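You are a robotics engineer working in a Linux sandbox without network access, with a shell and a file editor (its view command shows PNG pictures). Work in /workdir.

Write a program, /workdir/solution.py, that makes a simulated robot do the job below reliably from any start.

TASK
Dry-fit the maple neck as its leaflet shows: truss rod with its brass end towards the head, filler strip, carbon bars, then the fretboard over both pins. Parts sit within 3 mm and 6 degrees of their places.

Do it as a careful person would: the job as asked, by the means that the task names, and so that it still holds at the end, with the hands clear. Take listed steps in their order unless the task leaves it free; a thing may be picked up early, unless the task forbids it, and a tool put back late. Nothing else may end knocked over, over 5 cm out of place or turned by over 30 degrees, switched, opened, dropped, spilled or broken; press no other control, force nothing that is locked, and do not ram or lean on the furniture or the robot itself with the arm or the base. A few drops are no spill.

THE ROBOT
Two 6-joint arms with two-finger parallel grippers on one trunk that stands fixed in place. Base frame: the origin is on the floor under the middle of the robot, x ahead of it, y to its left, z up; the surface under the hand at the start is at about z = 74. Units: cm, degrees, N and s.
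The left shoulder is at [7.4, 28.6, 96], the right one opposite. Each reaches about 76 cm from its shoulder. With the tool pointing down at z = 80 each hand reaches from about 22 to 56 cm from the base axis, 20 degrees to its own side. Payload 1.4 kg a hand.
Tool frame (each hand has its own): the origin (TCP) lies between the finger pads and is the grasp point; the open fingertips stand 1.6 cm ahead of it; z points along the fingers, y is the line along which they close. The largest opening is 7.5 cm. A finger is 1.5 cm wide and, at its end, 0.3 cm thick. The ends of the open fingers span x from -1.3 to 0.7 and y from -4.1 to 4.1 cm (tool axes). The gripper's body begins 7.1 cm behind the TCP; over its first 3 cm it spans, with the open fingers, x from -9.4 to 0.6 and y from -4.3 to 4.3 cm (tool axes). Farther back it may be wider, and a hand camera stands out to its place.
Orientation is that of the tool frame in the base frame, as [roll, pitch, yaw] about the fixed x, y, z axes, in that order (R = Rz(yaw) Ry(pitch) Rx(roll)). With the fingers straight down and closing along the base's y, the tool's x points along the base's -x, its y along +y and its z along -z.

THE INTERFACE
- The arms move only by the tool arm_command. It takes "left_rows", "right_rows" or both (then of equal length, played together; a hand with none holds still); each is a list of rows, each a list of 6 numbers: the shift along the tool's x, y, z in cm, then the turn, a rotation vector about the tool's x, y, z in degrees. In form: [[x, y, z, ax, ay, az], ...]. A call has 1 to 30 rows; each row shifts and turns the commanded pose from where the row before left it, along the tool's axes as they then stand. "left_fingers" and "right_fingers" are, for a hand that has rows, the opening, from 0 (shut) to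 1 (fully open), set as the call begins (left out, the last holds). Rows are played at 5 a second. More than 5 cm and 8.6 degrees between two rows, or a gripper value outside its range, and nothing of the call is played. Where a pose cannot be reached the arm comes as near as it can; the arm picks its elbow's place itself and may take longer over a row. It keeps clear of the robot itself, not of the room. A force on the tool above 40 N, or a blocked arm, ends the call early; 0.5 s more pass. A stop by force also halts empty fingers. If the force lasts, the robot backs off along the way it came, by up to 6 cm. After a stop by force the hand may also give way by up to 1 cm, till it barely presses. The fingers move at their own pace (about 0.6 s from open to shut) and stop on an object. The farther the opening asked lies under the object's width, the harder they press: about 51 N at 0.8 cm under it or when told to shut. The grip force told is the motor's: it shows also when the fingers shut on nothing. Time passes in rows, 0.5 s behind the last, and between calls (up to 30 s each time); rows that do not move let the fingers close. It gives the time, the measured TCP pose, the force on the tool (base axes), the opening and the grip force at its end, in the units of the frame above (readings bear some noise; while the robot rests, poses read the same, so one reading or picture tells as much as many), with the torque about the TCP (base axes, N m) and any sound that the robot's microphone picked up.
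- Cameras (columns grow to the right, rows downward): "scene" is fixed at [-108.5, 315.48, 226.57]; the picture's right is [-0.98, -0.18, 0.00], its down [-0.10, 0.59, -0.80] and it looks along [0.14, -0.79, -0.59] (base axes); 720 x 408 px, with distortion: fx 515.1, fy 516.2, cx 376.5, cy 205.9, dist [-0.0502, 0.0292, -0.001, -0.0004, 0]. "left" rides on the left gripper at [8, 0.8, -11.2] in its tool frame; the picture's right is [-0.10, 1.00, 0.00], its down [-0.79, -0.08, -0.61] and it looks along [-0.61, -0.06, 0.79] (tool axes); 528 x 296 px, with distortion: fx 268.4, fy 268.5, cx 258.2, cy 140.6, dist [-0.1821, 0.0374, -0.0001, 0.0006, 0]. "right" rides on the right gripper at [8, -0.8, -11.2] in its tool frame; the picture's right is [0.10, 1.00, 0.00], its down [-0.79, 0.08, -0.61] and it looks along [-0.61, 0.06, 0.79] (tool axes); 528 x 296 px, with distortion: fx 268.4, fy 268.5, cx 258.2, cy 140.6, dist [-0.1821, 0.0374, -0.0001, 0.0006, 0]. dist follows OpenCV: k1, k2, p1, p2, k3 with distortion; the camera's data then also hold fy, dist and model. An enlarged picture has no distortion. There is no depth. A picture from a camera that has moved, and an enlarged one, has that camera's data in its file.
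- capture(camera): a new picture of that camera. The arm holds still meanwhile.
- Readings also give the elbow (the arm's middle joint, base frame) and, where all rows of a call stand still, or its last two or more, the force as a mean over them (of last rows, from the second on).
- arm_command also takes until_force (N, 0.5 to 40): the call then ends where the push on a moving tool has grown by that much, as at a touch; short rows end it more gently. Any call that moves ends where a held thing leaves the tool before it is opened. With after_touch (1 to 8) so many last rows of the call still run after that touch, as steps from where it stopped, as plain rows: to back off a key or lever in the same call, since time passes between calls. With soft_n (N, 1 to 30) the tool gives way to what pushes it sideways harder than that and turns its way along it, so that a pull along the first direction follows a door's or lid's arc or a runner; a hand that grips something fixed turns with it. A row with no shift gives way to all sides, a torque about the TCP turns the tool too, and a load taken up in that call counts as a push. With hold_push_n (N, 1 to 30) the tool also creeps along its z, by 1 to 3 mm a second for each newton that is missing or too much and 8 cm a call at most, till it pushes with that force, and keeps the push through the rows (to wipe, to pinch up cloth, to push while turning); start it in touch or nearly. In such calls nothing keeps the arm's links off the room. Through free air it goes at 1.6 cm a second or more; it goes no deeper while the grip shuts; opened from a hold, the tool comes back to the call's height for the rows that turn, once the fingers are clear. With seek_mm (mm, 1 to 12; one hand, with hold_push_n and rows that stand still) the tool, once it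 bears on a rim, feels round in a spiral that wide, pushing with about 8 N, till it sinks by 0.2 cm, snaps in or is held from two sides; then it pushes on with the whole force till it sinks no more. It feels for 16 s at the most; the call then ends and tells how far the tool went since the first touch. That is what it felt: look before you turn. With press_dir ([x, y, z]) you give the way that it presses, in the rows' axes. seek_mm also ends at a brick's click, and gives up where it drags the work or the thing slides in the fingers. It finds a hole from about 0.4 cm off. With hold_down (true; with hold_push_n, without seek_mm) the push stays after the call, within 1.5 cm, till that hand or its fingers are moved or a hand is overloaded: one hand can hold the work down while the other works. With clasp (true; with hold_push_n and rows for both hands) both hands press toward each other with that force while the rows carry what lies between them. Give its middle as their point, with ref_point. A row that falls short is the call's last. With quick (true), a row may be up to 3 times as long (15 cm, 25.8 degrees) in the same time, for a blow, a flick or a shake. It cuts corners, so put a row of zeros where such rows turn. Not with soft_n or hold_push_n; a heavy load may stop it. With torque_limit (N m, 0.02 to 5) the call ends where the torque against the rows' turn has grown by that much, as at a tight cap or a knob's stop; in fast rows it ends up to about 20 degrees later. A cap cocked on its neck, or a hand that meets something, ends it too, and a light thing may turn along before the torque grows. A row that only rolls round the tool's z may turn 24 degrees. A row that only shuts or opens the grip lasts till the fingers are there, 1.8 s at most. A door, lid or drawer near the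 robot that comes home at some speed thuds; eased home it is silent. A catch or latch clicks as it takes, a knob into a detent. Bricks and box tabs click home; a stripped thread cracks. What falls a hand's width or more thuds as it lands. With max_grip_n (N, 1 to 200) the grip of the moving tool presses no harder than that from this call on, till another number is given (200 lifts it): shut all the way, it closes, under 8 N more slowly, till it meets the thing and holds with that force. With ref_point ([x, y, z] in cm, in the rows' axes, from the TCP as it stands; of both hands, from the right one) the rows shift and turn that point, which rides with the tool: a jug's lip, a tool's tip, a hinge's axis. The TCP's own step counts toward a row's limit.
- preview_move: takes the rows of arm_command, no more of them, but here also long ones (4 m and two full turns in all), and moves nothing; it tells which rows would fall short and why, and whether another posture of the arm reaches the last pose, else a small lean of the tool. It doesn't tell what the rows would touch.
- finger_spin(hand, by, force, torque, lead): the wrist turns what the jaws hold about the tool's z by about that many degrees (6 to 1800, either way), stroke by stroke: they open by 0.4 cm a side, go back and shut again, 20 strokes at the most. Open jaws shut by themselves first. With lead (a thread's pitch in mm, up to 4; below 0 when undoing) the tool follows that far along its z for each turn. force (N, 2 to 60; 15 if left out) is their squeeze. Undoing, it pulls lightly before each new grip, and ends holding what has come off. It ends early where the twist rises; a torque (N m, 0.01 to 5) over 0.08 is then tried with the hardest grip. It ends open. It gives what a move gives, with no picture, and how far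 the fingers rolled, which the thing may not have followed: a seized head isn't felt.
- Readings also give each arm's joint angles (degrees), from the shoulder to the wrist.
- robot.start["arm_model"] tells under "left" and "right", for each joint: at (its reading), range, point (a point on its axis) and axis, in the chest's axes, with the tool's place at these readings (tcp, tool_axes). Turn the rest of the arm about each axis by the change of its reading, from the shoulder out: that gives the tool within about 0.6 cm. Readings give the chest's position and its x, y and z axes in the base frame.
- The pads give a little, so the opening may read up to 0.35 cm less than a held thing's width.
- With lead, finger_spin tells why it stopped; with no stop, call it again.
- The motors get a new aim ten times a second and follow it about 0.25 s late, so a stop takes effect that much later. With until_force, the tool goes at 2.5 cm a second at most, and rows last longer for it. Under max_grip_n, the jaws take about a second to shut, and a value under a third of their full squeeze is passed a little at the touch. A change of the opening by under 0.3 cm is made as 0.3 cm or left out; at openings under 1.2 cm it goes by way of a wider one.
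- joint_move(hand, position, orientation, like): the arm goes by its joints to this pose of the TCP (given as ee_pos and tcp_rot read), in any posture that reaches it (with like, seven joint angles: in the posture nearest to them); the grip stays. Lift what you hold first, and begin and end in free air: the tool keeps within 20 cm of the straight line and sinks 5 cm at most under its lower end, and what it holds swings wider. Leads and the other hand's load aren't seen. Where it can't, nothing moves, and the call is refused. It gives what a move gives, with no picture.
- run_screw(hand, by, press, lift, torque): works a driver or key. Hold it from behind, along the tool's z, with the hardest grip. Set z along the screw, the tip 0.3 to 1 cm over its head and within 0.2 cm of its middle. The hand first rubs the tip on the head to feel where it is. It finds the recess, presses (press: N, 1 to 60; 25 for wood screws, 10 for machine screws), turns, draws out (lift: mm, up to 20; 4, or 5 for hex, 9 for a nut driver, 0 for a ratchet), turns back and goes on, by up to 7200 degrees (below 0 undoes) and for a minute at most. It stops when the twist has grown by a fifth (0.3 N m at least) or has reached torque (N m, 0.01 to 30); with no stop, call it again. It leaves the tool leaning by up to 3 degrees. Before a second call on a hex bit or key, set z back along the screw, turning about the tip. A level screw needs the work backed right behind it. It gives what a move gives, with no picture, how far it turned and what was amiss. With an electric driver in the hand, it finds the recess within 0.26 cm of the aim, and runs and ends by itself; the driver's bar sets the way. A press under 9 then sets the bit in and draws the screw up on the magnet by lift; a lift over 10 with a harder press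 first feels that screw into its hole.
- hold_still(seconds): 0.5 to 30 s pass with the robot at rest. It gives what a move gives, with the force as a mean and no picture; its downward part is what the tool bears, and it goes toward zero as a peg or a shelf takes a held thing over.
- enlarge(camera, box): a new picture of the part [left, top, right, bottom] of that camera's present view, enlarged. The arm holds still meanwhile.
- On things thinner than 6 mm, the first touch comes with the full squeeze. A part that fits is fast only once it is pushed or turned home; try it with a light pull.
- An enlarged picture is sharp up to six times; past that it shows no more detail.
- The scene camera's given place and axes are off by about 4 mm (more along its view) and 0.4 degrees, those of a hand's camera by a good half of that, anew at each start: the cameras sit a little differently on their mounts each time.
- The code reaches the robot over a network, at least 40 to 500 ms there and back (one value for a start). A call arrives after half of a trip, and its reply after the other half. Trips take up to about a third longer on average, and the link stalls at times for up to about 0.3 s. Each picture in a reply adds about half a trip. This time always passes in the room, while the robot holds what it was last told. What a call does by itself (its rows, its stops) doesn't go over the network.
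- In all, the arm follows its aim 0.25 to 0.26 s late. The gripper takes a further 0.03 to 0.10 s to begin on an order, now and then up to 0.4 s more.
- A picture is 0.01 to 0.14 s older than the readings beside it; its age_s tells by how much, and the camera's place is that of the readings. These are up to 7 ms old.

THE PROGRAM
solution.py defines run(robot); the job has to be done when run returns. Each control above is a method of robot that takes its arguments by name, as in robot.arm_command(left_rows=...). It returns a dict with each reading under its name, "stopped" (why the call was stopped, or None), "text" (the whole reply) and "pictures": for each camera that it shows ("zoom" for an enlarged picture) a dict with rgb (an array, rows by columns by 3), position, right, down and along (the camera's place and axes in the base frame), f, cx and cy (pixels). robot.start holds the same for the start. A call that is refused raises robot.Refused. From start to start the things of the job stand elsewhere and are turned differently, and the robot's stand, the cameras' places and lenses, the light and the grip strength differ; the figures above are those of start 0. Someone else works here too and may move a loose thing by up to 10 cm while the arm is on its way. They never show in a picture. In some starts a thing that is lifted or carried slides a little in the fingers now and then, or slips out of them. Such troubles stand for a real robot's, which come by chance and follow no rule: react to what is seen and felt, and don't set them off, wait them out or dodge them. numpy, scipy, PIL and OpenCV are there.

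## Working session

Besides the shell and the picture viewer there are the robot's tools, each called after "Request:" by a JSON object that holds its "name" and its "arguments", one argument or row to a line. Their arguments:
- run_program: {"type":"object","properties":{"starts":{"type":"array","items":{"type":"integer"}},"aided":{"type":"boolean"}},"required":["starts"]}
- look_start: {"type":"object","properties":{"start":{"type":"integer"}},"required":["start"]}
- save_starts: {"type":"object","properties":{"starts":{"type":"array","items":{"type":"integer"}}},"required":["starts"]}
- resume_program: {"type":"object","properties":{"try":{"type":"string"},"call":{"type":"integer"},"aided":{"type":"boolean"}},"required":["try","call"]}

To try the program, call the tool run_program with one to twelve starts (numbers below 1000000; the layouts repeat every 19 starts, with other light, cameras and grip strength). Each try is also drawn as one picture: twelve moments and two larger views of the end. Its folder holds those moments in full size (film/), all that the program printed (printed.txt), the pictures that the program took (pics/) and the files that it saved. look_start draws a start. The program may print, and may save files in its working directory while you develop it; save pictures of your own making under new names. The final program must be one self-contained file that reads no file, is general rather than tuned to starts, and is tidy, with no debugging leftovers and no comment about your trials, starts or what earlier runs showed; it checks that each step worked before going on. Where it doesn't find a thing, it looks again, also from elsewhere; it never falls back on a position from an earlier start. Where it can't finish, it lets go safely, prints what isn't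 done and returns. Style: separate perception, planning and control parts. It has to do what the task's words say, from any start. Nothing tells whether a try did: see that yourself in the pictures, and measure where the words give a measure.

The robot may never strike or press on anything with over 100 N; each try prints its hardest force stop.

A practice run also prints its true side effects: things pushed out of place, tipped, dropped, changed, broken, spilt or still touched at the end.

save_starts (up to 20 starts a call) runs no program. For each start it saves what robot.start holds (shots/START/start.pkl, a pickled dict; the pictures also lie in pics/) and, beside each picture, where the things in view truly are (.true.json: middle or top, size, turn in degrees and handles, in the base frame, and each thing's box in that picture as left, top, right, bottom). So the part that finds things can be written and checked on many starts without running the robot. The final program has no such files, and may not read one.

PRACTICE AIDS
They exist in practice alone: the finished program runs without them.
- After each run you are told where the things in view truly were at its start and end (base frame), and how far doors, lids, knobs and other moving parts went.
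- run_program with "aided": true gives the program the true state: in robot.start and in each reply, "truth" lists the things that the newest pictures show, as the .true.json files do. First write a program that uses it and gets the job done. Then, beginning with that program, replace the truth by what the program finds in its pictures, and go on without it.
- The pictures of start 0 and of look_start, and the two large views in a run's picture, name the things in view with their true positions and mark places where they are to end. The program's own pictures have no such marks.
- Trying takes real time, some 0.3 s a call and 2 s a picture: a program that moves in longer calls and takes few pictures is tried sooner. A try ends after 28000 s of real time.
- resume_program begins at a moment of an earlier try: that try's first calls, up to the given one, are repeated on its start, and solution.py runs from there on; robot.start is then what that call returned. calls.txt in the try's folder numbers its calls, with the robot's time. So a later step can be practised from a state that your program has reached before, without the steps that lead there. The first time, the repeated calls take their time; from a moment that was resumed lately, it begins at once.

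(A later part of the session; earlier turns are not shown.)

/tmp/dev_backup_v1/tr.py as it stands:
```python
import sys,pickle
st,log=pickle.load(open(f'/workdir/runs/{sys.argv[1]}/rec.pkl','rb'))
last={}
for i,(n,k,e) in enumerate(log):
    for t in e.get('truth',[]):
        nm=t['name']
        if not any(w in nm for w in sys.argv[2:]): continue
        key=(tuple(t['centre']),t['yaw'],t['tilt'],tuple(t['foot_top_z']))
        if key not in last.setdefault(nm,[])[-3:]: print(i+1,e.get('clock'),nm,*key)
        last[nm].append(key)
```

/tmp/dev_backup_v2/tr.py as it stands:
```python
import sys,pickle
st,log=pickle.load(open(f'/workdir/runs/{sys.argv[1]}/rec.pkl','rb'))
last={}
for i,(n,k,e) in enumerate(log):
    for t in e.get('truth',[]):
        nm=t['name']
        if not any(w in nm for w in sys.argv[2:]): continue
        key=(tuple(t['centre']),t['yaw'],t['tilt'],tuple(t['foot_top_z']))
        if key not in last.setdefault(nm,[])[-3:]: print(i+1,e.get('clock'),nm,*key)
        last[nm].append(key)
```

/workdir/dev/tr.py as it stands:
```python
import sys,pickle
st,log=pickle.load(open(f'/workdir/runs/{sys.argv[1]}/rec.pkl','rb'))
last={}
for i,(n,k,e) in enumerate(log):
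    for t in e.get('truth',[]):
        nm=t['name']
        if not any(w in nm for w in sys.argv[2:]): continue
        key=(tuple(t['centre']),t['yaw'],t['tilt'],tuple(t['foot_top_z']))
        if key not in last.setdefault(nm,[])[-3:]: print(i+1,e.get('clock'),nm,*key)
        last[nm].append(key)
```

```bash
cd /workdir; python3 dev/tr.py 053_start226 bar | sed -n 1,60p; awk '/^\[248.6/,/^\[294/' runs/053_start226/log.txt | cut -c1-330
```

```text
1 2.1 carbon bar (38.5, -9.6, 75.7) -88.0 0 (75.2, 76.1)
1 2.1 carbon bar (44.5, -10.2, 75.7) -88.0 0 (75.2, 76.1)
28 34.9 carbon bar (38.3, -9.7, 75.7) -88.0 0 (75.2, 76.1)
28 34.9 carbon bar (44.3, -10.3, 75.7) -88.0 0 (75.2, 76.1)
231 245.8 carbon bar (38.3, -9.7, 75.7) -88.0 1 (75.2, 76.2)
231 245.8 carbon bar (44.4, -10.2, 75.7) -88.0 0 (75.2, 76.1)
233 248.6 carbon bar (38.3, -9.4, 81.5) -88.0 1 (81.0, 82.0)
233 248.6 carbon bar (44.2, -10.3, 75.7) -88.0 0 (75.2, 76.1)
236 None carbon bar (38.3, -9.4, 81.5) -88.0 1 (81.1, 82.0)
238 251.7 carbon bar (46.6, -6.6, 74.5) -89.0 0 (74.0, 74.9)
238 251.7 carbon bar (44.1, -10.3, 75.7) -88.0 0 (75.2, 76.1)
433 491.5 carbon bar (46.7, -6.6, 74.5) -89.0 2 (74.0, 75.0)
435 494.5 carbon bar (46.5, -6.7, 80.0) -89.0 3 (79.4, 80.5)
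440 497.2 carbon bar (55.3, 0.9, 82.4) -90.0 1 (81.7, 83.1)
445 502.2 carbon bar (55.1, 0.5, 78.9) -90.0 1 (78.2, 79.5)
448 504.0 carbon bar (55.2, 0.4, 78.3) -90.0 1 (77.4, 79.3)
451 505.8 carbon bar (55.4, 0.4, 78.0) -90.0 1 (77.3, 78.7)
454 507.6 carbon bar (55.5, 0.6, 78.1) -90.0 0 (77.7, 78.6)
457 509.1 carbon bar (55.3, 0.5, 78.2) -90.0 1 (77.6, 78.8)
460 514.7 carbon bar (55.4, 0.4, 77.9) -90.0 1 (77.1, 78.8)
463 516.5 carbon bar (55.4, -0.1, 77.9) -90.0 2 (76.8, 78.9)
466 518.5 carbon bar (55.4, -0.1, 77.5) -90.0 1 (76.9, 78.2)
470 521.3 carbon bar (55.4, -0.1, 76.9) -90.0 0 (76.4, 77.4)
502 563.1 carbon bar (43.8, -10.5, 81.3) -88.0 1 (80.8, 81.7)
503 None carbon bar (43.8, -10.5, 81.3) -88.0 1 (80.8, 81.8)
507 567.0 carbon bar (43.9, -10.5, 81.3) -88.0 0 (80.8, 81.8)
508 569.2 carbon bar (52.6, -0.8, 82.2) -90.0 2 (81.2, 83.2)
510 None carbon bar (52.6, -0.8, 82.2) -90.0 2 (81.2, 83.3)
513 575.5 carbon bar (52.7, -0.8, 78.8) -90.0 2 (77.9, 79.7)
516 577.1 carbon bar (52.5, -0.6, 78.1) -90.0 2 (77.0, 79.2)
519 579.0 carbon bar (52.8, -0.5, 78.3) -90.0 1 (77.7, 78.9)
522 584.7 carbon bar (52.6, -0.5, 78.2) -90.0 2 (76.9, 79.4)
525 586.5 carbon bar (52.6, 0.1, 78.1) -90.0 3 (76.6, 79.6)
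528 588.6 carbon bar (52.6, 0.1, 77.5) -90.0 1 (76.5, 78.4)
531 590.5 carbon bar (52.6, 0.1, 77.5) -90.0 1 (77.0, 78.0)
535 593.5 carbon bar (52.6, 0.1, 76.9) -90.0 0 (76.4, 77.4)
[248.6] see [3, 2, 3]
[248.6] first carbon bar in hand 0.4 [ 0.1   0.07 -0.08] [-0.08  0.23 -0.29]
   go r 252s #239 [50.5 -9.  85.1] dq [  7.7  37.  -68.2  27.7   1.6  10.8] eq [ -2.9 -16.1  28.8 -11.7  -0.7  -4.4] e [-5.31 -3.73  0.58] F [-1.8, -0.7, 0.2] gap 0.0
[252.5] TROUBLE the right arm did not finish a move: stopped in row 6 (right hand): the held thing left the tool; the commanded pose is now the measured one
   go l 255s #240 [28.2 27.7 96.8] dq [-33.6 -10.5 -17.1  53.4  -3.5  -3.1] eq [ 0.5  0.3 -0.   0.4  0.5  0.8] e [-0.19 -0.09 -0.07] F [0.7, -0.4, -1.4] gap 7.47
   go r 260s #241 [ 28.5 -27.7  97.1] dq [ -8.8 -46.6  28.4  24.4  23.9 -98.6] eq [-0.   0.1 -0.4  0.2  0.   0. ] e [ 0.1  -0.    0.12] F [3.0, 0.8, 0.7] gap 7.42
   go l 263s #242 [50.7 18.2 86.5] dq [ 10.2  32.8 -17.4 -42.4  -0.5  -5.1] eq [-0.3  0.4  0.3  0.9  0.2 -0.1] e [-0.54  0.42 -0.6 ] F [-5.1, 1.9, -0.4] gap 7.47
   pic 152 l z1.0 neck 392/0.97
   pic 153 l z3.1 neck 432/0.99
[263.2]    colour l [-0.   -0.02]
[263.2] far wall bar -0.07 -0.92
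[263.2] rims [np.float64(1.0), np.float64(1.0)]
   go r 267s #245 [ 50.2 -17.6  86.2] dq [ 11.   36.  -21.4 -35.9  -0.   -4.1] eq [ 0.1 -0.3  0.9 -0.7  0.1 -0.1] e [-0.13 -0.01 -0.12] F [-3.3, -1.9, -0.2] gap 7.42
   pic 154 r z1.0 neck 447/0.96
   pic 155 r z3.1 neck 509/0.97
[267.0]    colour r [ 0.05 -0.17]
[267.0] far wall bar -0.19 -0.9
[267.0] rims [np.float64(1.0), np.float64(1.0)]
[267.0] bar r there False proud [] []
   go l 270s #248 [46.4  7.5 94.4] dq [ 14.8   8.  -34.6  37.1   7.8  28.6] eq [-0.2  0.6  0.3  0.2  0.2  0.2] e [-0.07  0.29 -0.64] F [-6.7, 4.5, -2.5] gap 7.47
   pic 156 l z1.0 neck 489/0.93
   go r 272s #250 [ 46.3 -15.1  94.9] dq [  4.3  -4.7 -14.7  24.8   1.1   4.5] eq [ 0.2 -0.1  1.1 -0.8  0.2  0.3] e [-0.14  0.03 -0.43] F [1.3, 0.4, -2.8] gap 7.42
   pic 157 r z1.0 neck 434/0.95 bar 90/0.66/0.51 bar 52/0.96 bar 80/0.74/0.35 bar 25/0.87/0.90 bar 96/0.76/0.34 bar 91/0.92/0.69 bar 88/0.68/0.24
[272.4] candidates [(-5.2, array([53.2,  0.3, 76.2])), (-4.0, array([56.2,  0.3, 76.2])), (-21.3, array([47.9,  4.9, 76.2])), (-16.7, array([45.7, -7. , 76.2])), (-13.7, array([60.9, -6.9, 76.2])), (-147.2, array([60.2, 53. , 76.2])), (2.1, array([51.7, -0.1, 78.4])), (16.6, array([54.5,  0.6, 78.4])), (-13.9, array([58.7, -7.1,
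   go l 278s #252 [48.2  4.7 85.6] dq [  4.7  -3.7  27.5 -37.7   7.1  -1.2] eq [-0.2  1.5 -0.7  1.5  0.4  0.1] e [-0.24  0.53 -1.02] F [4.7, -2.1, -0.7] gap 7.47
   pic 158 l z1.0 neck 413/0.95
   pic 159 l z3.1
   pic 160 l z3.1
   go l 280s #256 [49.5  6.6 86.6] dq [ -4.1   9.2 -22.2  23.   -4.2   9.8] eq [-0.5  0.4  0.5 -0.1  0.   0. ] e [-0.04  0.49 -0.62] F [-6.5, 2.8, -1.4] gap 7.47
   pic 161 l z1.0 neck 448/0.98
   pic 162 l z3.3
   pic 163 l z2.7
   go l 287s #260 [54.3  7.3 88.5] dq [ -11.2    5.3  -10.7    3.9  -50.4 -104. ] eq [-0.5 -0.1  1.6 -0.5  0.4  0.4] e [-0.18  0.65 -0.73] F [-2.3, -0.1, -0.5] gap 7.47
   pic 164 l z1.0 neck 107/1.00
   pic 165 l z4.4
   pic 166 l z4.4
[286.6]    section 0 [55.84  7.56 78.42] [54.84 -6.44 77.9 ] 3.7
   go l 291s #264 [54.2 19.5 88. ] dq [-4.6 -4.   1.6  1.2 34.  49.6] eq [-0.3 -0.   2.2 -0.2  0.6  0.2] e [-0.74  0.54 -1.01] F [6.3, -2.0, -0.1] gap 7.47
   pic 167 l z1.0 neck 366/0.93
   pic 168 l z2.3 bar 122/0.26/0.25 bar 122/0.26/0.25
[291.2]    attitudes [-20.7]
   go r 294s #267 [ 51.8 -16.8  88. ] dq [-3.9 13.1 -5.3 -8.  -1.3 -3.9] eq [-0.1 -0.2  0.8 -0.4 -0.1 -0.1] e [-0.17 -0.16 -0.2 ] F [-6.2, -1.1, 0.7] gap 7.42
   pic 169 r z1.0 neck 396/0.95
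   pic 170 r z2.2 bar 119/0.42/0.33
[293.8] examined [0, 0] False [55.34  0.55 78.63] 0
   go r 297s #270 [44.9 -0.6 86.7] dq [ 23.1  -9.4  21.3 -24.8  11.8  20. ] eq [-0.1  0.6 -0.3  0.  -0.1  0.1] e [ 0.07 -0.05 -0.36] F [3.9, 2.4, -1.5] gap 7.42
   pic 171 r z1.0 neck 353/0.98 |neck [-0.12 -0.11  0.24] [-0.04  0.47 -0.23]
   pic 172 r z3.3
   pic 173 r z2.5
   go r 300s #274 [48.  -2.8 90.2] dq [ -3.1   2.1 -12.5  12.3   3.8   8.5] eq [-0.2 -0.1  0.4 -0.1 -0.3  0. ] e [-0.07 -0.14 -0.1 ] F [-4.8, -2.7, -0.5] gap 7.42
   pic 174 r z1.0 neck 391/0.95
   pic 175 r z3.0
   pic 176 r z4.2
   go r 305s #278 [58.7 -7.9 86.8] dq [-20.5  25.8 -34.5  13.3 -55.1 -87.3] eq [-0.  -0.3  0.3 -0.1 -0.1  0.3] e [-0.05 -0.01  0.18] F [-5.1, -0.3, 0.1] gap 7.42
   pic 177 r z1.0 neck 92/1.00 |neck [ 0.05  0.01 -0.12] [ 0.02 -0.15  0.04]
   pic 178 r z4.3
   pic 179 r z3.4
[304.7]    section 0 [53.04  6.88 78.1 ] [53.2  -7.12 77.98] 4.7
   go l 307s #282 [50.6 18.4 87.8] dq [ 2.3 -9.5 15.7 -8.5  0.   1.6] eq [-0.2  0.6  0.6  0.7  0.6  0.3] e [-0.54  0.49 -0.76] F [4.7, -0.2, 0.7] gap 7.47
   pic 180 l z1.0 neck 355/0.93
   pic 181 l z2.1 bar 93/0.55/0.10 bar 93/0.55/0.10 |bar [0.02 0.46 0.25] [-1.94  0.13 -0.09]
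[307.0]    attitudes [3.7]
   go r 312s #285 [ 51.2 -18.2  88.2] dq [ -0.5 -21.3  28.5  -0.9  35.6  42.6] eq [-0.2  0.3  0.  -0.2  0.  -0.1] e [ 0.09 -0.14 -0.25] F [6.2, 1.6, -0.5] gap 7.42
   pic 182 r z1.0 neck 358/0.95
   pic 183 r z2.0 bar 134/0.67/0.54 bar 134/0.68/0.59 |bar [1.82 0.31 0.2 ] [-2.09 -0.34 -0.23] |bar [0.02 0.26 0.1 ] [-1.6  -0.   -0.01]
[311.5] examined [0, 3] False [53.29 -2.02 78.59] -6
   go l 314s #288 [49.9  4.3 83.7] dq [ 18.3   1.8   8.  -23.1  18.3  40.9] eq [-0.1  0.8 -0.   0.9  0.3  0.6] e [-0.36  0.41 -0.8 ] F [1.1, 0.1, 1.7] gap 7.47
   pic 184 l z1.0 neck 518/0.98
   pic 185 l z3.1
   pic 186 l z3.1
   go l 317s #292 [52.7  6.6 86.3] dq [ -2.7   3.4 -14.5  13.9   2.4   8.6] eq [-0.5  0.9 -0.2  0.4  0.4  0.3] e [ 0.04  0.57 -0.77] F [-5.2, 3.4, -0.5] gap 7.47
   pic 187 l z1.0 neck 401/0.99
   pic 188 l z3.0
   pic 189 l z2.3
   go l 323s #296 [56.1  7.2 86.3] dq [ -12.    13.4  -23.2   16.7  -57.1 -103. ] eq [-0.6 -0.6  2.7 -1.4  0.5  0.3] e [-0.15  0.73 -0.81] F [0.2, -0.2, 0.9] gap 7.47
   pic 190 l z1.0 neck 122/1.00
   pic 191 l z4.4
   pic 192 l z4.5
[323.2]    section -90 [55.17  7.34 77.5 ] [55.17 -6.66 77.5 ] 3.3
   go l 328s #300 [53.  19.4 86.8] dq [ -3.6 -14.4  18.5  -5.5  34.1  50.8] eq [-0.6  0.6  0.9  0.1  0.6  0.2] e [-0.42  0.75 -0.95] F [5.2, -1.2, -0.4] gap 7.47
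   pic 193 l z1.0 neck 399/0.96
   pic 194 l z2.2 bar 66/0.49/0.04 bar 66/0.49/0.04 |bar [0.   0.05 0.13] [ 1.94  0.33 -0.48]
[327.7]    attitudes [0.2]
   go r 330s #303 [ 52.8 -18.   88.1] dq [ 0.1  4.9 -8.2  3.  -0.   0. ] eq [-0.2 -0.7  1.2 -0.7  0.  -0.3] e [-0.11 -0.26 -0.  ] F [-6.8, -1.5, -1.2] gap 7.42
   pic 195 r z1.0 neck 350/0.96
   pic 196 r z2.2 bar 83/0.71/0.31 bar 81/0.67/0.19 |bar [ 0.04  0.15 -0.02] [-0.5   0.07  0.09] |bar [-0.01  0.13  0.02] [-0.75  0.01 -0.03]
[329.8] examined [0, 1] True [55.37  0.35 77.84] 1
   go l 333s #306 [38.4  6.  95.4] dq [ 20.6 -12.7  -0.7  23.3   8.5  64.2] eq [-0.1  1.1  0.6  0.4 -0.   0.3] e [-0.34  0.24 -0.98] F [0.5, 0.3, -2.6] gap 7.47
   pic 197 l z1.0 neck 378/0.93
   go r 336s #308 [ 38.9 -16.1  96.4] dq [  6.7 -22.5  15.8  17.1   5.9  33.2] eq [-0.2  0.2  0.1 -0.1 -0.1  0. ] e [ 0.07 -0.08 -0.15] F [4.2, 0.5, 0.9] gap 7.42
   pic 198 r z1.0 neck 367/0.93 bar 96/0.82/0.36 bar 101/0.95/1.00 bar 85/0.61/0.40 bar 61/0.74 bar 73/0.93 bar 48/0.79/0.32
[336.4] candidates [(-15.3, array([45.2, -6.4, 76.2])), (-20.1, array([ 43.6, -10.4,  76.2])), (-27.4, array([47.7,  6.5, 76.2])), (-9.8, array([52.3,  1.9, 76.2])), (-4.9, array([56.4,  0.6, 76.2])), (-126.0, array([ 50. , -43.1,  76.2])), (7.7, array([50.5, -0.7, 78.4])), (8.7, array([54.5,  0.2, 78.4]))]
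   go l 342s #310 [48.4  4.2 85.9] dq [  0.9   3.   18.4 -46.3  10.8 -21. ] eq [-0.2  1.2 -0.9  1.3  0.5  0.1] e [-0.09  0.4  -0.68] F [0.8, -0.7, 2.2] gap 7.47
   pic 199 l z1.0 neck 367/0.95
   pic 200 l z3.0
   pic 201 l z3.0
   go l 344s #314 [50.6  3.9 88.1] dq [ -1.4   7.  -19.1  15.   -3.6  -0.4] eq [-0.5  0.3  0.3  0.   0.4  0.2] e [ 0.09  0.56 -0.49] F [-5.1, 3.4, -0.7] gap 7.47
   pic 202 l z1.0 neck 416/0.93
   pic 203 l z2.8
   pic 204 l z2.8
   go l 349s #318 [54.5  7.  88.6] dq [-14.    7.9 -13.1  11.5 -51.7 -93.9] eq [-0.5 -0.   1.3 -0.4  0.5  0.1] e [-0.09  0.69 -0.7 ] F [-7.0, 0.6, -1.5] gap 7.47
   pic 205 l z1.0 neck 110/0.99
   pic 206 l z4.4
   pic 207 l z4.3
[349.0]    section 0 [55.56  7.22 78.7 ] [54.8  -6.78 77.94] 3.3
   go l 353s #322 [53.8 19.3 88.6] dq [-4.5 -5.6  3.5  1.1 34.1 50.1] eq [-0.5 -0.2  2.3 -0.4  0.3  0.1] e [-0.62  0.69 -0.88] F [7.2, -1.5, 1.0] gap 7.47
   pic 208 l z1.0 neck 342/0.94
   pic 209 l z2.3 bar 146/0.32/0.34 bar 146/0.32/0.34
[353.3]    attitudes [-18.4]
   go r 356s #325 [ 51.8 -17.2  87.8] dq [ -5.3  20.5 -12.8 -18.8  -1.4 -17.5] eq [-0.1 -0.1  0.6 -0.2 -0.  -0.1] e [-0.18 -0.16 -0.26] F [-5.9, -0.7, -0.5] gap 7.42
   pic 210 r z1.0 neck 386/0.96
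   pic 211 r z2.2 bar 113/0.45/0.46
[356.3] examined [0, 0] False [55.18  0.19 78.79] 0
   go r 359s #328 [44.3  0.7 89.2] dq [ 29.1 -12.8  24.  -27.4  27.2  36.2] eq [-0.  -0.  -0.1  0.5 -0.1  0. ] e [-0.11 -0.08 -0.01] F [4.1, 3.5, -0.5] gap 7.42
   pic 212 r z1.0 neck 365/0.95 |neck [-0.17 -0.09  0.18] [ 0.05  0.6  -0.19]
   pic 213 r z3.1
   pic 214 r z4.0
   go r 362s #332 [45.9 -0.8 89.2] dq [ -6.9   7.  -15.8  15.7 -17.8 -15.6] eq [-0.3 -0.   0.3 -0.1 -0.3 -0.2] e [ 0.01 -0.16 -0.12] F [-5.6, -3.8, -1.8] gap 7.42
   pic 215 r z1.0 neck 397/0.96 |neck [-0.13 -0.12  0.11] [-0.11  0.33 -0.1 ]
   pic 216 r z3.0
   pic 217 r z3.3
   go r 369s #336 [49.1 -5.8 89.2] dq [  -2.6   13.5  -24.3   34.9   -8.5 -129.7] eq [-0.1 -0.1  0.3 -0.1 -0.1 -0.3] e [-0.01 -0.08 -0.08] F [-1.9, -1.5, 0.4] gap 7.42
   pic 218 r z1.0 neck 336/0.98 |neck [-0.02  0.16  0.08] [0.2  0.29 0.19]
   pic 219 r z2.9
   pic 220 r z3.6
[368.6]    section 0 [52.25  6.3  78.1 ] [52.49 -7.7  77.94] 3.9
   go l 371s #340 [50.8 20.4 87.7] dq [ 0.4 -8.1 15.  -8.4  2.9 11.1] eq [-0.6  0.4  0.6  0.6  0.5  0.3] e [-0.48  0.68 -0.67] F [5.3, -1.1, -0.3] gap 7.47
   pic 221 l z1.0 neck 421/0.91
   pic 222 l z2.3 bar 136/0.73/0.15 bar 131/0.74/0.17 bar 136/0.74/0.18 |bar [0.31 0.83 0.41] [-4.35  0.36  0.04]
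[370.9]    attitudes [16.2]
   go r 377s #343 [ 50.4 -18.7  88.3] dq [-20.7 -12.2  21.9 -25.2  -5.1  93.7] eq [-0.   0.6 -0.4  0.6 -0.1  0. ] e [-0.15  0.   -0.28] F [6.1, 2.6, -1.0] gap 7.42
   pic 223 r z1.0 neck 362/0.96
   pic 224 r z2.3 bar 136/0.73/0.53 bar 136/0.75/0.52 |bar [1.22 0.05 0.05] [-0.53  0.24  0.13] |bar [0.01 0.08 0.04] [-0.54  0.   -0.02]
[377.2] examined [1, 3] False [52.47 -2.14 78.74] -6
[377.2] first carbon bar left [52.47 -2.14 78.74] grip [-4.74  0.    1.28] [ -0. -25.   0.]
   go l 383s #346 [52.7  2.8 86. ] dq [  6.7  20.3 -25.1  15.1 -23.6 116.9] eq [-0.4 -0.1  1.7 -0.8  0.3  0.2] e [-0.1   0.53 -0.77] F [-0.3, -0.2, 0.5] gap 7.47
   go r 385s #347 [ 48.7 -19.9  88.3] dq [ -0.8 -13.4  22.9 -20.5   3.8  13.7] eq [ 0.  -0.1  0.2  0.3  0.2  0.3] e [-0.21 -0.04 -0.06] F [3.9, 1.1, -1.0] gap 7.42
   pic 225 r z1.0 neck 340/0.99 bar 106/0.85/0.75
   pic 226 l z1.0 neck 212/1.00 bar 51/0.84
   pic 227 r z2.9 neck 416/0.99 bar 145/0.61/0.59 bar 146/0.62/0.62 |bar [ 0.01 -0.02 -0.03] [ 0.36 -0.01  0.07]
[385.3] see [3, 2, 3]
   go l 389s #351 [52.3  2.9 81.8] dq [ 0.4  1.5  6.1 -8.8 -0.3 -0.3] eq [-0.4 -0.4  1.8 -0.7 -0.1  0.1] e [-0.28  0.51 -0.49] F [0.8, 0.7, 2.1] gap 2.67
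   pic 228 l z2.4 neck 274/1.00 bar 65/0.83
[388.7] grasp miss [-0.57 -0.24  1.05]
   go l 391s #353 [52.2  2.8 80. ] dq [ 0.5  1.3 -0.  -2.3  0.2 -0.2] eq [-0.2  0.   1.2 -0.1  0.3  0.3] e [-0.4   0.37 -0.67] F [-1.5, 2.2, 1.7] gap 2.67
   pic 229 l z2.1 neck 264/1.00 bar 65/0.90
[391.1] grasp miss [-0.42 -0.38 -0.73]
   go l 394s #355 [52.4  2.6 80.3] dq [ 0.2 -0.2 -1.  -0.1 -0.3 -0.3] eq [-0.2  0.1  1.  -0.5 -0.1 -0.1] e [-0.25  0.21 -0.5 ] F [-0.9, 0.8, 1.3] gap 2.67
   pic 230 l z2.1 neck 276/1.00 bar 64/0.95
[393.6] grasp miss [-0.28 -0.2  -0.52]
   go l 396s #357 [52.7  2.3 80.7] dq [ 0.2 -0.2 -0.8  0.3  0.1  0. ] eq [ 0.   0.5 -1.   0.6  0.1 -0.1] e [ 0.14 -0.03 -0.02] F [-0.2, 0.0, 1.8] gap 2.67
   pic 231 l z2.2 neck 261/1.00 bar 65/1.00
[396.2] grasp miss [-0.04  0.14 -0.06]
[397.8] gap 0.0
[397.8] TROUBLE the first carbon bar is not in the fingers
   go l 402s #361 [52.8  2.8 85.6] dq [-0.  -4.1 -5.9 10.  -0.  -0.1] eq [-0.1  0.5  0.6 -0.7  0.1  0.4] e [ 0.02  0.13 -0.69] F [2.3, -1.6, -2.5] gap 1.2
   go r 405s #362 [ 28.4 -27.9  97. ] dq [ -8.7 -26.3  10.2  42.1   0.8   5.7] eq [-0.2  0.2 -0.2  0.   0.3  0.2] e [ 0.09 -0.15  0.  ] F [4.1, -0.1, 0.3] gap 7.42
   go l 409s #363 [28.4 27.8 97.4] dq [ -15.   -61.1   55.9    9.2   23.9 -108.6] eq [ 0.1  0.2 -1.2  1.   0.   0.6] e [ 0.1  -0.09  0.47] F [3.1, -0.8, 1.1] gap 7.5
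   go l 413s #364 [43.9  6.9 95.2] dq [ 27.   35.1 -40.3  -8.7   8.3  25.5] eq [ 0.1  0.9 -1.6  1.2 -0.2  0.4] e [ 0.04 -0.23  0.07] F [-2.9, 2.2, 0.0] gap 7.5
   pic 232 l z1.0 neck 486/0.93
   go r 416s #366 [ 43.6 -15.3  95.2] dq [ 17.   25.  -26.8 -14.3   1.3   1.3] eq [-0.3 -0.1  0.6  0.1  0.1  0.1] e [-0.18 -0.3  -0.23] F [-6.6, -3.2, -2.2] gap 7.42
< truncated lines 198-409 >
...eck 264/0.82 bar 53/1.00
   pic 340 l z2.3 neck 495/1.00 bar 99/0.98/1.00
[590.5] sink sW [-0.11  0.03 -0.42 -0.11  0.01 -0.4  -0.11 -0.   -0.39]
   go r 596s #536 [52.3 -0.8 85.5] dq [-0.  -3.1 -8.  11.1 -0.  -0.1] eq [-0.3  1.1 -1.9  1.6 -0.2 -0.4] e [ 0.11 -0.2  -0.13] F [-2.2, -0.1, -0.8] gap 1.38
   go l 599s #538 [46.3 18.6 84.9] dq [ -0.9  -4.9  17.6 -18.9  -0.7  -0.2] eq [ 0.1  0.4 -0.4  0.9  0.3 -0.1] e [-0.17  0.04 -0.22] F [4.1, -1.6, 0.2] gap 7.5
   pic 341 l z1.0 neck 358/0.97
   pic 342 l z3.7 neck 438/1.00
[599.4]    colour l [-0.11  0.38]
[599.4] far wall bar 0.18 -1.5
[599.4] rims [np.float64(1.0), np.float64(1.0)]
   go r 604s #541 [ 48.1 -17.7  87.2] dq [-10.4 -33.1  51.8 -28.4  32.1  60.2] eq [-0.1  0.2 -0.   0.2 -0.1 -0. ] e [-0.11 -0.08 -0.19] F [7.5, 3.4, -0.6] gap 7.5
   pic 343 r z1.0 neck 424/0.97
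   pic 344 r z2.9 neck 543/1.00
[604.0]    colour r [-0.14  0.42]
[604.0] far wall bar 0.14 -1.06
[604.0] rims [np.float64(1.0), np.float64(1.0)]
[604.0] bar r there True proud [] []
   go l 607s #544 [52.8  7.1 93.2] dq [ 11.2  24.1 -60.3  42.9  10.8  24.2] eq [ 0.2  0.5 -0.8  0.9 -0.1  0. ] e [-0.2  -0.13 -0.14] F [-10.9, 6.0, -3.0] gap 7.5
   pic 345 l z1.0 neck 184/0.98
   go r 610s #546 [ 53.  -16.1  93.5] dq [  0.1   8.2 -27.7  19.    0.1   0.1] eq [-0.1  0.1  0.2 -0.3  0.3  0.3] e [ 0.09 -0.14 -0.17] F [-5.3, -1.8, -2.3] gap 7.5
   pic 346 r z1.0 neck 251/0.99 boar 192/0.91/0.96
[609.5] candidates [(50.9, array([63.7, -0.5, 75.8]))]
   pic 347 l z4.0 boar 217/0.99/1.00
   pic 348 r z3.7 boar 233/0.99/1.00
   pic 349 l z3.4 boar 184/0.97/0.99
   pic 350 r z3.4 boar 192/0.99/1.00
[609.5] ends [{3}, {3}]
[609.5] swing left [64.18 -0.48 75.79] [ 0.4  10.68 -1.56] [63.16 -0.51 75.8 ]
   go l 617s #552 [68.1  9.4 82.8] dq [-12.   22.5  -9.2 -23.   -9.5  78. ] eq [-0.4 -0.3  0.7 -0.2 -0.1 -0.5] e [-0.05  0.5  -0.16] F [-1.9, 0.9, 1.0] gap 0.0
   go r 620s #553 [ 60.  -22.9  85.8] dq [ -9.1  17.3 -11.9  -5.1  -4.3  -8.5] eq [-0.2  0.2 -0.5  0.8  0.  -0.3] e [-0.13 -0.22 -0.04] F [-8.1, -1.0, 0.3] gap 7.5
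   pic 351 r z1.0 neck 167/1.00 boar 215/0.94/0.96 |neck [ 0.02 -0.03 -0.18] [-0.15 -0.15 -0.04]
   pic 352 l z1.0 neck 161/1.00 boar 94/0.96/1.00 |neck [ 0.15 -0.05 -0.03] [-0.   -0.02 -0.18]
   pic 353 r z2.8 neck 53/0.99 boar 232/0.95/0.92
[619.5] see [3, 3, 3]
   go l 623s #557 [67.7  8.7 78.2] dq [ 0.6  3.8  2.5 -6.9  0.1  0.5] eq [-0.1 -0.7  1.8 -0.3  0.1 -0.4] e [-0.4   0.3  -0.29] F [-0.6, 1.4, 1.5] gap 0.0
   pic 354 l z1.8 neck 20/1.00 boar 110/0.87/1.00
[622.8] grasp miss [-0.23 -0.46  1.25]
   go l 625s #559 [67.9  8.7 76.6] dq [ 0.1  2.4 -1.6 -1.4 -0.1  0.4] eq [-0.2  0.1  0.3  0.2 -0.1 -0.3] e [-0.22  0.22 -0.37] F [0.9, 0.0, 1.9] gap 0.0
   pic 355 l z1.6 neck 19/1.00 boar 87/0.98/1.00
[625.2] grasp miss [-0.19 -0.3  -0.44]
   go l 628s #561 [67.9  8.6 76.8] dq [ 0.1 -0.  -0.4 -0.2  0.1  0.2] eq [-0.  -0.5  1.1 -0.5 -0.  -0. ] e [-0.17  0.08 -0.11] F [1.2, 0.4, 1.9] gap 0.0
   pic 356 l z1.6 neck 19/1.00 boar 81/0.97/1.00
[627.8] grasp miss [-0.08 -0.22 -0.14]
   go l 630s #563 [66.4  8.6 77. ] dq [ 0.6 -6.2 12.7 -6.5  0.2  0.5] eq [-0.1  0.9 -1.5  0.1  0.4  0.2] e [0.55 0.11 0.02] F [6.7, -2.2, -0.9] gap 0.0
   pic 357 r z1.0 neck 164/1.00 boar 189/0.96/0.98 |fret [-0.16 -0.34  0.01] [-0.03  0.01 -1.95]
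   pic 358 l z1.0 neck 76/1.00 boar 83/0.89/1.00
   pic 359 r z2.9 neck 41/1.00 boar 236/0.95/0.91
[630.4] see [3, 3, 3]
[630.4] swung 1.7442921351998 [0.01 0.43 0.01] [-0.01  0.01 -2.  ]
   go l 633s #567 [65.9  8.6 77.2] dq [ 0.4 -3.   5.  -2.4  0.1  0.3] eq [-0.1  1.  -1.1  0.1  0.3  0. ] e [ 0.31  0.13 -0.37] F [7.4, -1.4, -2.4] gap 0.0
   pic 360 r z1.0 neck 161/1.00 boar 189/0.95/0.99 |fret [-0.07 -0.21  0.01] [-0.    0.01 -1.  ]
   pic 361 l z1.0 neck 97/1.00 boar 83/0.81/1.00
   pic 362 r z3.0 neck 37/1.00 boar 238/0.98/0.96
[632.8] see [3, 3, 3]
[632.8] swung 0.7505959080481905 [0.01 0.2  0.01] [ 0.    0.01 -1.05]
   go l 635s #571 [65.6  8.5 77.3] dq [ 0.2 -2.1  3.  -1.4 -0.3  0.1] eq [-0.   1.3 -1.6  0.9  0.5  0.4] e [ 0.21  0.11 -0.59] F [7.0, -1.5, -1.1] gap 0.0
   pic 363 r z1.0 neck 163/1.00 boar 189/0.95/0.99 |fret [-0.04 -0.14 -0.  ] [-0.02  0.01 -0.55]
   pic 364 l z1.0 neck 114/1.00 boar 84/0.81/1.00
   pic 365 r z3.0 neck 35/1.00 boar 240/0.97/0.95
[635.0] see [3, 3, 3]
[635.0] swung 0.36433757664099753 [ 0.01  0.08 -0.  ] [-0.02  0.   -0.59]
   go l 638s #575 [65.7  9.  81.5] dq [-0.  -5.3 -1.6  6.9 -0.1 -0.1] eq [-0.   1.  -0.5  0.   0.2  0.4] e [ 0.02  0.08 -0.79] F [8.9, -2.6, -3.6] gap 0.0
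[638.0] fretboard left [63.24 -0.52 75.79] grip [-5.54 -0.2   0.53] [ 11.66 -39.34   2.25]
   go l 646s #577 [62.5  5.  82.7] dq [   2.2    6.1  -19.8   17.2  -33.8 -162. ] eq [ 0.1  0.5 -0.5  0.1  0.1  0.2] e [ 0.01 -0.05 -0.27] F [-3.2, 1.7, 0.3] gap 7.5
   go r 648s #578 [ 60.5 -22.6  85.6] dq [ 0.3  1.2 -2.2  0.7  0.2  0.2] eq [-0.1 -0.1  0.6 -0.2  0.3 -0.3] e [-0.17 -0.2  -0.21] F [-8.8, -2.1, -0.2] gap 7.5
   pic 366 r z1.0 neck 146/1.00 boar 193/0.95/0.97
   pic 367 l z1.0 neck 174/1.00 boar 92/0.95/0.93
   pic 368 r z2.9 neck 37/1.00 boar 237/0.97/0.94
[648.0] see [3, 3, 3]
   go l 652s #582 [63.   4.8 77.9] dq [-0.   5.8 -1.8 -4.3 -0.  -0.2] eq [ 0.  -0.2  1.7 -1.1  0.1  0.2] e [-0.28  0.06 -0.59] F [-2.9, 2.0, 0.5] gap 7.5
   pic 369 l z2.3 neck 15/0.89 boar 112/1.00/1.00
[651.5] grasp miss [-0.17 -0.37  0.89]
   go l 654s #584 [63.3  4.8 77. ] dq [-0.1  2.1 -2.  -0.4 -0.2 -0.1] eq [-0.  -0.6  1.  -0.6  0.1  0.3] e [-0.02  0.08  0.11] F [1.8, -0.1, 1.5] gap 7.47
   pic 370 l z2.2 neck 13/0.98 boar 123/1.00/1.00
[653.9] grasp miss [-0.13 -0.04  0.07]
[655.5] gap 5.35
   pic 371 l z2.3 neck 15/0.88 boar 107/1.00/1.00 |fret [-0.06  0.59  0.06] [-1.09 -0.13  3.74]
   go l 658s #588 [62.   5.3 80.6] dq [-0.1 -7.5  1.2  6.3  0.1 -0.1] eq [ 0.2  2.4 -0.4  1.5  0.4 -1. ] e [-0.92  0.27 -2.56] F [1.2, -0.1, -4.5] gap 5.35
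   pic 372 l z2.3 neck 49/1.00 boar 106/0.98/1.00 |neck [0.04 0.01 0.12] [ 0.   -0.11  0.05]
   pic 373 r z1.0 neck 145/1.00 boar 162/0.97/1.00
   pic 374 l z1.0 neck 167/1.00 boar 120/0.90/0.89
   pic 375 r z3.1 boar 226/0.96/0.94
[658.5] see [3, 3, 3]
[658.5] fretboard in hand 5.35 [ 0.   -0.32  0.04] [-0.9   0.55 -3.87]
   go r 663s #593 [ 28.4 -27.9  97.1] dq [ -2.7 -54.5  51.1  29.2   3.4  11.9] eq [-0.4 -0.  -0.3  0.2  0.1 -0.3] e [ 0.09 -0.19  0.14] F [2.6, 1.2, 0.8] gap 7.5
   go l 665s #594 [53.1  3.  83.1] dq [  5.1 -25.   40.  -18.2  -0.9  -1.3] eq [ 0.3  2.3 -2.2  2.6  0.5 -0. ] e [-0.3   0.02 -1.28] F [6.7, -2.6, -2.1] gap 5.33
   go r 668s #595 [ 46.4 -24.7  91.8] dq [  2.   18.1  -7.4 -36.6  -4.3 -12.2] eq [ 0.2  0.3 -0.1  0.6  0.  -0. ] e [-0.24  0.09 -0.23] F [-3.1, -0.5, -0.4] gap 7.5
   pic 376 r z1.0 neck 199/0.83 boar 147/1.00/1.00 |neck [ 0.13 -0.02 -0.04] [-0.07 -0.16 -0.02] |fret [-0.08 -0.05 -0.13] [-0.21  0.11  0.17]
   pic 377 l z1.0 boar 118/0.93/0.91
   pic 378 r z3.2 neck 148/0.81 boar 234/0.97/0.96
[668.0] see [3, 3, 3]
   go l 671s #599 [53.2  2.9 80.1] dq [-0.3  1.2  4.6 -8.7 -0.6 -0.2] eq [ 0.2  1.3 -1.4  1.8  0.6  0.2] e [-0.16  0.08 -0.72] F [0.0, 0.4, 1.4] gap 5.33
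   pic 379 l z2.3 neck 22/0.85 boar 109/0.86/0.78
   pic 380 r z2.6 neck 135/0.94 boar 254/0.94/0.93 |fret [-0.13  0.02  0.05] [-0.35 -0.25  0.38]
[671.3] set_down/hover WW [ 2.03 -0.39  0.54  2.02 -0.6   0.86  2.01 -0.81  1.17]
   go l 674s #602 [53.3  2.9 80.3] dq [-0.  -1.2  1.4 -1.6 -0.4 -0.5] eq [ 0.   1.1 -1.5  1.6  0.1 -0. ] e [-0.06  0.01 -0.45] F [-0.1, -0.4, 0.3] gap 5.33
   pic 381 l z2.3 neck 12/0.90 boar 107/0.93/0.87
   pic 382 r z2.6 neck 139/0.73 neck 139/0.73 neck 140/0.74 boar 256/0.97/0.94
[674.1] set_down/hover WW [ 2.08 -0.52  0.75  2.08 -0.55  1.02  2.08 -0.58  1.29]
   go l 677s #605 [53.2  2.9 80.3] dq [-0.  -1.1  1.4 -1.6 -0.2  0.1] eq [ 0.   0.8 -0.9  1.4  0.4  0.1] e [-0.14  0.13 -0.48] F [-4.7, 2.5, -0.6] gap 5.33
   pic 383 l z2.3 neck 15/0.81 boar 109/0.93/0.89
   pic 384 r z2.5 neck 141/0.73 neck 141/0.73 neck 139/0.74 boar 258/0.98/0.95
[677.1] set_down/hover WW [ 2.08 -0.58  0.78  2.08 -0.65  1.06  2.07 -0.72  1.34]
   go l 680s #608 [53.1  2.9 80.4] dq [-0.1 -0.8  1.  -1.4 -0.4 -0.1] eq [ 0.1  0.5 -0.3  0.8 -0.  -0.2] e [-0.27  0.04 -0.44] F [0.8, 0.0, 0.6] gap 5.33
   pic 385 l z2.3 neck 21/0.88 boar 107/0.95/0.92
   pic 386 r z2.5 neck 137/0.92 boar 258/0.97/0.95
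[680.1] set_down/hover WW [ 2.11 -0.88  0.98  2.12 -0.83  1.12  2.12 -0.78  1.27]
   go l 682s #611 [53.5  3.3 79.6] dq [-0.1  1.2  0.1 -2.2 -0.   0.3] eq [-0.1 -0.1 -0.1  0.9  0.  -0.1] e [-0.14  0.21  0.01] F [-5.6, 2.3, 1.9] gap 5.33
   pic 387 l z2.3 neck 54/0.94 boar 108/0.99/1.00 |fret [-0.01 -0.    0.08] [-0.07 -0.86  0.07]
   pic 388 r z2.6 neck 130/0.76 boar 260/0.95/0.93
[682.1] set_down WW [ 2.01 -0.37  0.66  2.   -0.48  0.49  1.99 -0.6   0.32]
   go l 688s #616 [53.7  2.6 86. ] dq [ 0.  -5.7 -4.4 10.1 -0.   0. ] eq [ 0.1 -0.  -0.2 -1.   0.   0.2] e [ 0.38 -0.28  0.34] F [0.1, -1.1, -2.2] gap 7.33
   pic 389 r z1.0 neck 103/0.75 boar 194/0.97/0.97 |fret [-0.14  0.02 -0.07] [-0.07 -0.39  0.04]
   pic 390 l z1.0 neck 56/0.91 boar 78/0.93/0.90
   pic 391 r z3.2 neck 114/0.75 neck 114/0.75 neck 115/0.79 boar 233/0.95/0.93
[689.1] see [3, 3, 3]
   go l 694s #621 [49.6 20.4 88.5] dq [-11.9 -18.   19.5   2.9  29.2  57.1] eq [-0.1 -0.3 -1.   0.3 -0.2 -0.1] e [ 0.44 -0.05  0.71] F [3.6, -0.8, 0.6] gap 7.33
   pic 392 l z1.0 neck 95/0.89 boar 222/0.99/0.99
   pic 393 l z2.8 neck 165/0.98 boar 284/0.93/0.87
[694.0] left True [ 2.03 -0.34  0.7   2.02 -0.49  0.37  2.01 -0.65  0.04]
[694.0] fretboard left [53.03 -2.1  78.33] grip [-2.02 -0.    1.09] [  0. -40.   0.]
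   go l 699s #624 [54.  -0.5 87. ] dq [ 13.1  32.8 -46.9  20.7 -34.9 -54.7] eq [-0.1 -1.4  0.6 -1.1 -0.4  0.1] e [ 0.33 -0.15  1.12] F [-6.5, 1.8, 0.1] gap 7.33
   go r 701s #625 [ 49.  -24.1  88.3] dq [ 0.4  7.1 -1.8 -5.8  0.6  0.7] eq [0.1 0.1 0.2 0.2 0.1 0.1] e [-0.22  0.02 -0.22] F [-4.5, -0.9, 0.2] gap 7.5
   pic 394 r z1.0 neck 84/0.78 boar 216/0.96/0.96
   pic 395 l z1.0 neck 65/0.94 boar 71/0.92/0.86
   pic 396 r z2.9 neck 113/0.74 neck 113/0.74 neck 113/0.77 boar 234/0.97/0.96
[700.7] see [3, 3, 3]
   go l 704s #629 [53.9 -0.6 82. ] dq [ 0.2  3.7  5.3 -7.3  0.4 -0.1] eq [-0.2 -0.8  0.8 -1.2 -0.7 -0.2] e [ 0.28 -0.12  0.59] F [-4.3, 1.8, -0.1] gap 7.33
   pic 397 l z2.3 neck 83/0.85 boar 117/1.00/1.00
[704.2] grasp miss [0.19 0.32 2.06]
   go l 706s #631 [53.8 -0.8 80.6] dq [ 0.2  1.9  0.6 -1.4  0.7  0.3] eq [ 0.1 -0.7  0.2 -0.8 -0.3  0.5] e [ 0.26 -0.31  0.71] F [0.7, 0.2, 2.7] gap 7.33
   pic 398 l z2.2 neck 69/0.84 boar 119/1.00/1.00
[706.5] grasp miss [0.34 0.27 0.68]
   go l 709s #633 [53.7 -0.6 80.2] dq [-0.1  0.7 -0.   0.7  0.3 -0.5] eq [ 0.  -0.1 -0.5  0.  -0.4 -0.1] e [ 0.17 -0.19  0.36] F [0.3, 0.0, 0.8] gap 7.33
   pic 399 l z2.2 neck 79/0.85 boar 119/1.00/1.00
[709.1] grasp miss [0.13 0.17 0.28]
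   go l 712s #635 [53.6 -0.4 79.8] dq [ 0.  -0.   0.6 -0.1  0.4  0.1] eq [-0.  -0.1  0.4 -0.3  0.  -0. ] e [-0.04  0.05 -0.11] F [-1.0, 1.9, 2.6] gap 7.33
   pic 400 l z2.2 neck 76/0.88 boar 119/0.99/1.00
[711.7] grasp miss [-0.14 -0.   -0.13]
   go l 714s #637 [53.7 -0.4 80. ] dq [ 0.   0.1 -0.3  0.3 -0.   0. ] eq [-0.   0.  -0.5  0.1 -0.1 -0.3] e [ 0.17 -0.07  0.19] F [-0.7, 1.1, 1.7] gap 7.33
   pic 401 l z2.2 neck 85/0.84 boar 119/1.00/1.00
[714.3] grasp miss [-0.    0.16  0.13]
[715.9] gap 5.2
   pic 402 l z2.2 neck 67/0.84 boar 115/0.99/1.00
   go l 719s #641 [53.4 -0.2 84.7] dq [-0.  -3.7 -6.8 10.5  0.1 -0.1] eq [ 0.   1.4 -0.2  0.7  0.6  0.2] e [-0.34  0.31 -1.38] F [-0.6, 0.5, -3.6] gap 5.2
   pic 403 l z2.2 boar 114/1.00/1.00
   pic 404 r z1.0 neck 285/0.90 boar 153/0.92/0.93
   pic 405 l z1.0 boar 111/0.94/0.91
   pic 406 r z3.0 neck 225/0.98 boar 218/0.99/0.98
[719.0] see [3, 3, 3]
[719.0] fretboard in hand 5.2 [-0.03  0.01  0.06] [0.2  0.07 0.03]
   go l 721s #646 [53.9  2.5 83.2] dq [-1.9 -1.1  1.8 -0.3 -0.  -3.3] eq [-0.2  1.1  0.4  0.6  0.6  0.1] e [-0.47  0.55 -1.41] F [2.8, -0.9, -1.0] gap 5.2
   go r 723s #647 [ 47.4 -22.7  91.2] dq [ 2.3 -5.9  1.   4.4  0.9  2.2] eq [ 0.   0.5  0.  -0.5 -0.  -0.2] e [ 0.14  0.03 -0.32] F [4.4, -0.4, 0.3] gap 7.5
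   pic 407 r z1.0 neck 226/0.83 boar 156/0.91/0.97
   pic 408 l z1.0 boar 110/0.93/0.90
   pic 409 r z3.2 neck 215/0.89 boar 232/0.98/0.97
[723.0] see [3, 3, 3]
   go l 726s #651 [53.8  1.7 81.6] dq [ 0.4  0.2  2.4 -4.9 -0.6 -0.1] eq [0.1 0.4 0.5 0.2 0.5 0.5] e [-0.35  0.22 -0.73] F [-3.2, 1.0, -0.2] gap 5.2
   go l 728s #652 [54.   2.  80.7] dq [-0.4  0.1  1.2 -2.1 -0.6 -0.7] eq [0.  0.3 0.2 0.  0.4 0.1] e [-0.11  0.16 -0.39] F [0.8, 0.0, 0.7] gap 5.2
   pic 410 l z2.2 neck 33/1.00 boar 114/0.94/0.95
   pic 411 r z2.5 neck 180/0.92 boar 255/0.97/0.95
[728.0] hover WW [-0.51  0.05  0.63 -0.51 -0.07  1.05 -0.52 -0.19  1.48]
   go l 731s #655 [54.   1.8 81. ] dq [ 0.1 -0.2 -0.3  0.  -0.3 -0.1] eq [-0.   0.1 -0.1  0.3  0.2 -0.1] e [-0.04  0.08 -0.08] F [1.6, 0.9, -0.2] gap 5.2
   pic 412 l z2.2 neck 39/0.99 boar 111/0.94/0.96
   pic 413 r z2.5 neck 211/0.81 boar 255/0.95/0.96
[731.0] hover WW [-0.35 -0.03  0.95 -0.35 -0.05  1.32 -0.35 -0.07  1.68]
   go l 739s #659 [54.   1.5 80.4] dq [ 0.8 -0.   0.  -0.3  2.1  0.1] eq [ 0.1  0.7 -0.3 -0.3 -0.2  0.2] e [-0.04 -0.18 -0.46] F [-0.2, 1.1, -1.1] gap 5.2
   pic 414 l z2.2 neck 30/1.00 boar 111/0.98/1.00 |fret [ 0.   -0.    0.04] [ 0.04 -1.14 -0.01]
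   pic 415 r z2.5 neck 194/0.69 neck 194/0.69 neck 175/0.72 boar 257/0.96/0.92
[739.4] first_pin WW [-0.05  0.01  0.12 -0.05 -0.03  0.67 -0.04 -0.07  1.21]
   go l 745s #662 [54.3  1.8 79.7] dq [-0.5  1.1  0.3 -1.  -1.7 -0.3] eq [-0.   0.1 -0.7  0.5 -0.1  0.1] e [ 0.13 -0.07  0.25] F [-0.3, -0.6, 1.0] gap 5.2
   pic 416 l z2.2 neck 55/1.00 boar 110/0.97/1.00
   pic 417 r z2.5 neck 177/0.96 boar 260/0.98/0.97
[745.4] second_pin WW [-0.01 -0.07  0.09 -0.   -0.    0.07  0.    0.06  0.05]
   go l 751s #667 [54.4  1.1 85.9] dq [ 0.  -3.2 -7.7 10.9  0.1 -0. ] eq [ 0.1  0.2 -0.2 -0.3 -0.1 -0.3] e [ 0.1  -0.2  -0.07] F [-3.5, 0.8, -1.9] gap 7.2
   pic 418 r z1.0 neck 115/0.81 boar 207/0.95/0.93 |fret [-0.01  0.17  0.17] [-0.9  -0.08 -0.06]
   pic 419 l z1.0 neck 73/0.77 boar 79/0.94/0.92
   pic 420 r z3.1 neck 159/0.98 boar 229/0.97/0.94 |fret [-0.08 -0.12 -0.06] [ 0.46 -0.04 -0.05]
[752.4] see [3, 3, 3]
   go l 757s #672 [50.2 22.4 88.3] dq [-14.7 -32.9  49.6 -24.   32.9  55.9] eq [ 0.1  0.3 -1.5  1.2 -0.3 -0.6] e [ 0.26 -0.17  0.46] F [5.1, -0.5, -0.9] gap 7.5
   pic 421 l z1.0 neck 119/0.71 neck 119/0.71 neck 116/0.69 boar 221/0.99/1.00 |fret [-0.12 -0.01  0.07] [-0.11  0.26  0.22]
   pic 422 l z2.9 neck 136/1.00 boar 278/0.92/0.87
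[757.3] left True [-0.01 -0.04  0.06 -0.    0.01  0.06 -0.    0.06  0.05]
   go r 760s #675 [ 28.3 -28.1  97. ] dq [ -5.  -20.4   8.9  37.5   2.5   9.6] eq [-0.4 -0.3 -0.   0.2  0.3 -0.2] e [-0.05 -0.28  0.1 ] F [3.4, -0.6, 0.8] gap 7.5
   go l 763s #676 [28.8 27.7 97.6] dq [ -5.5 -28.2  12.8  41.7   2.8   9.8] eq [ 0.3 -0.2 -1.6  0.6 -0.3  0.2] e [ 0.44 -0.24  0.72] F [3.0, -0.1, 1.5] gap 7.5
```

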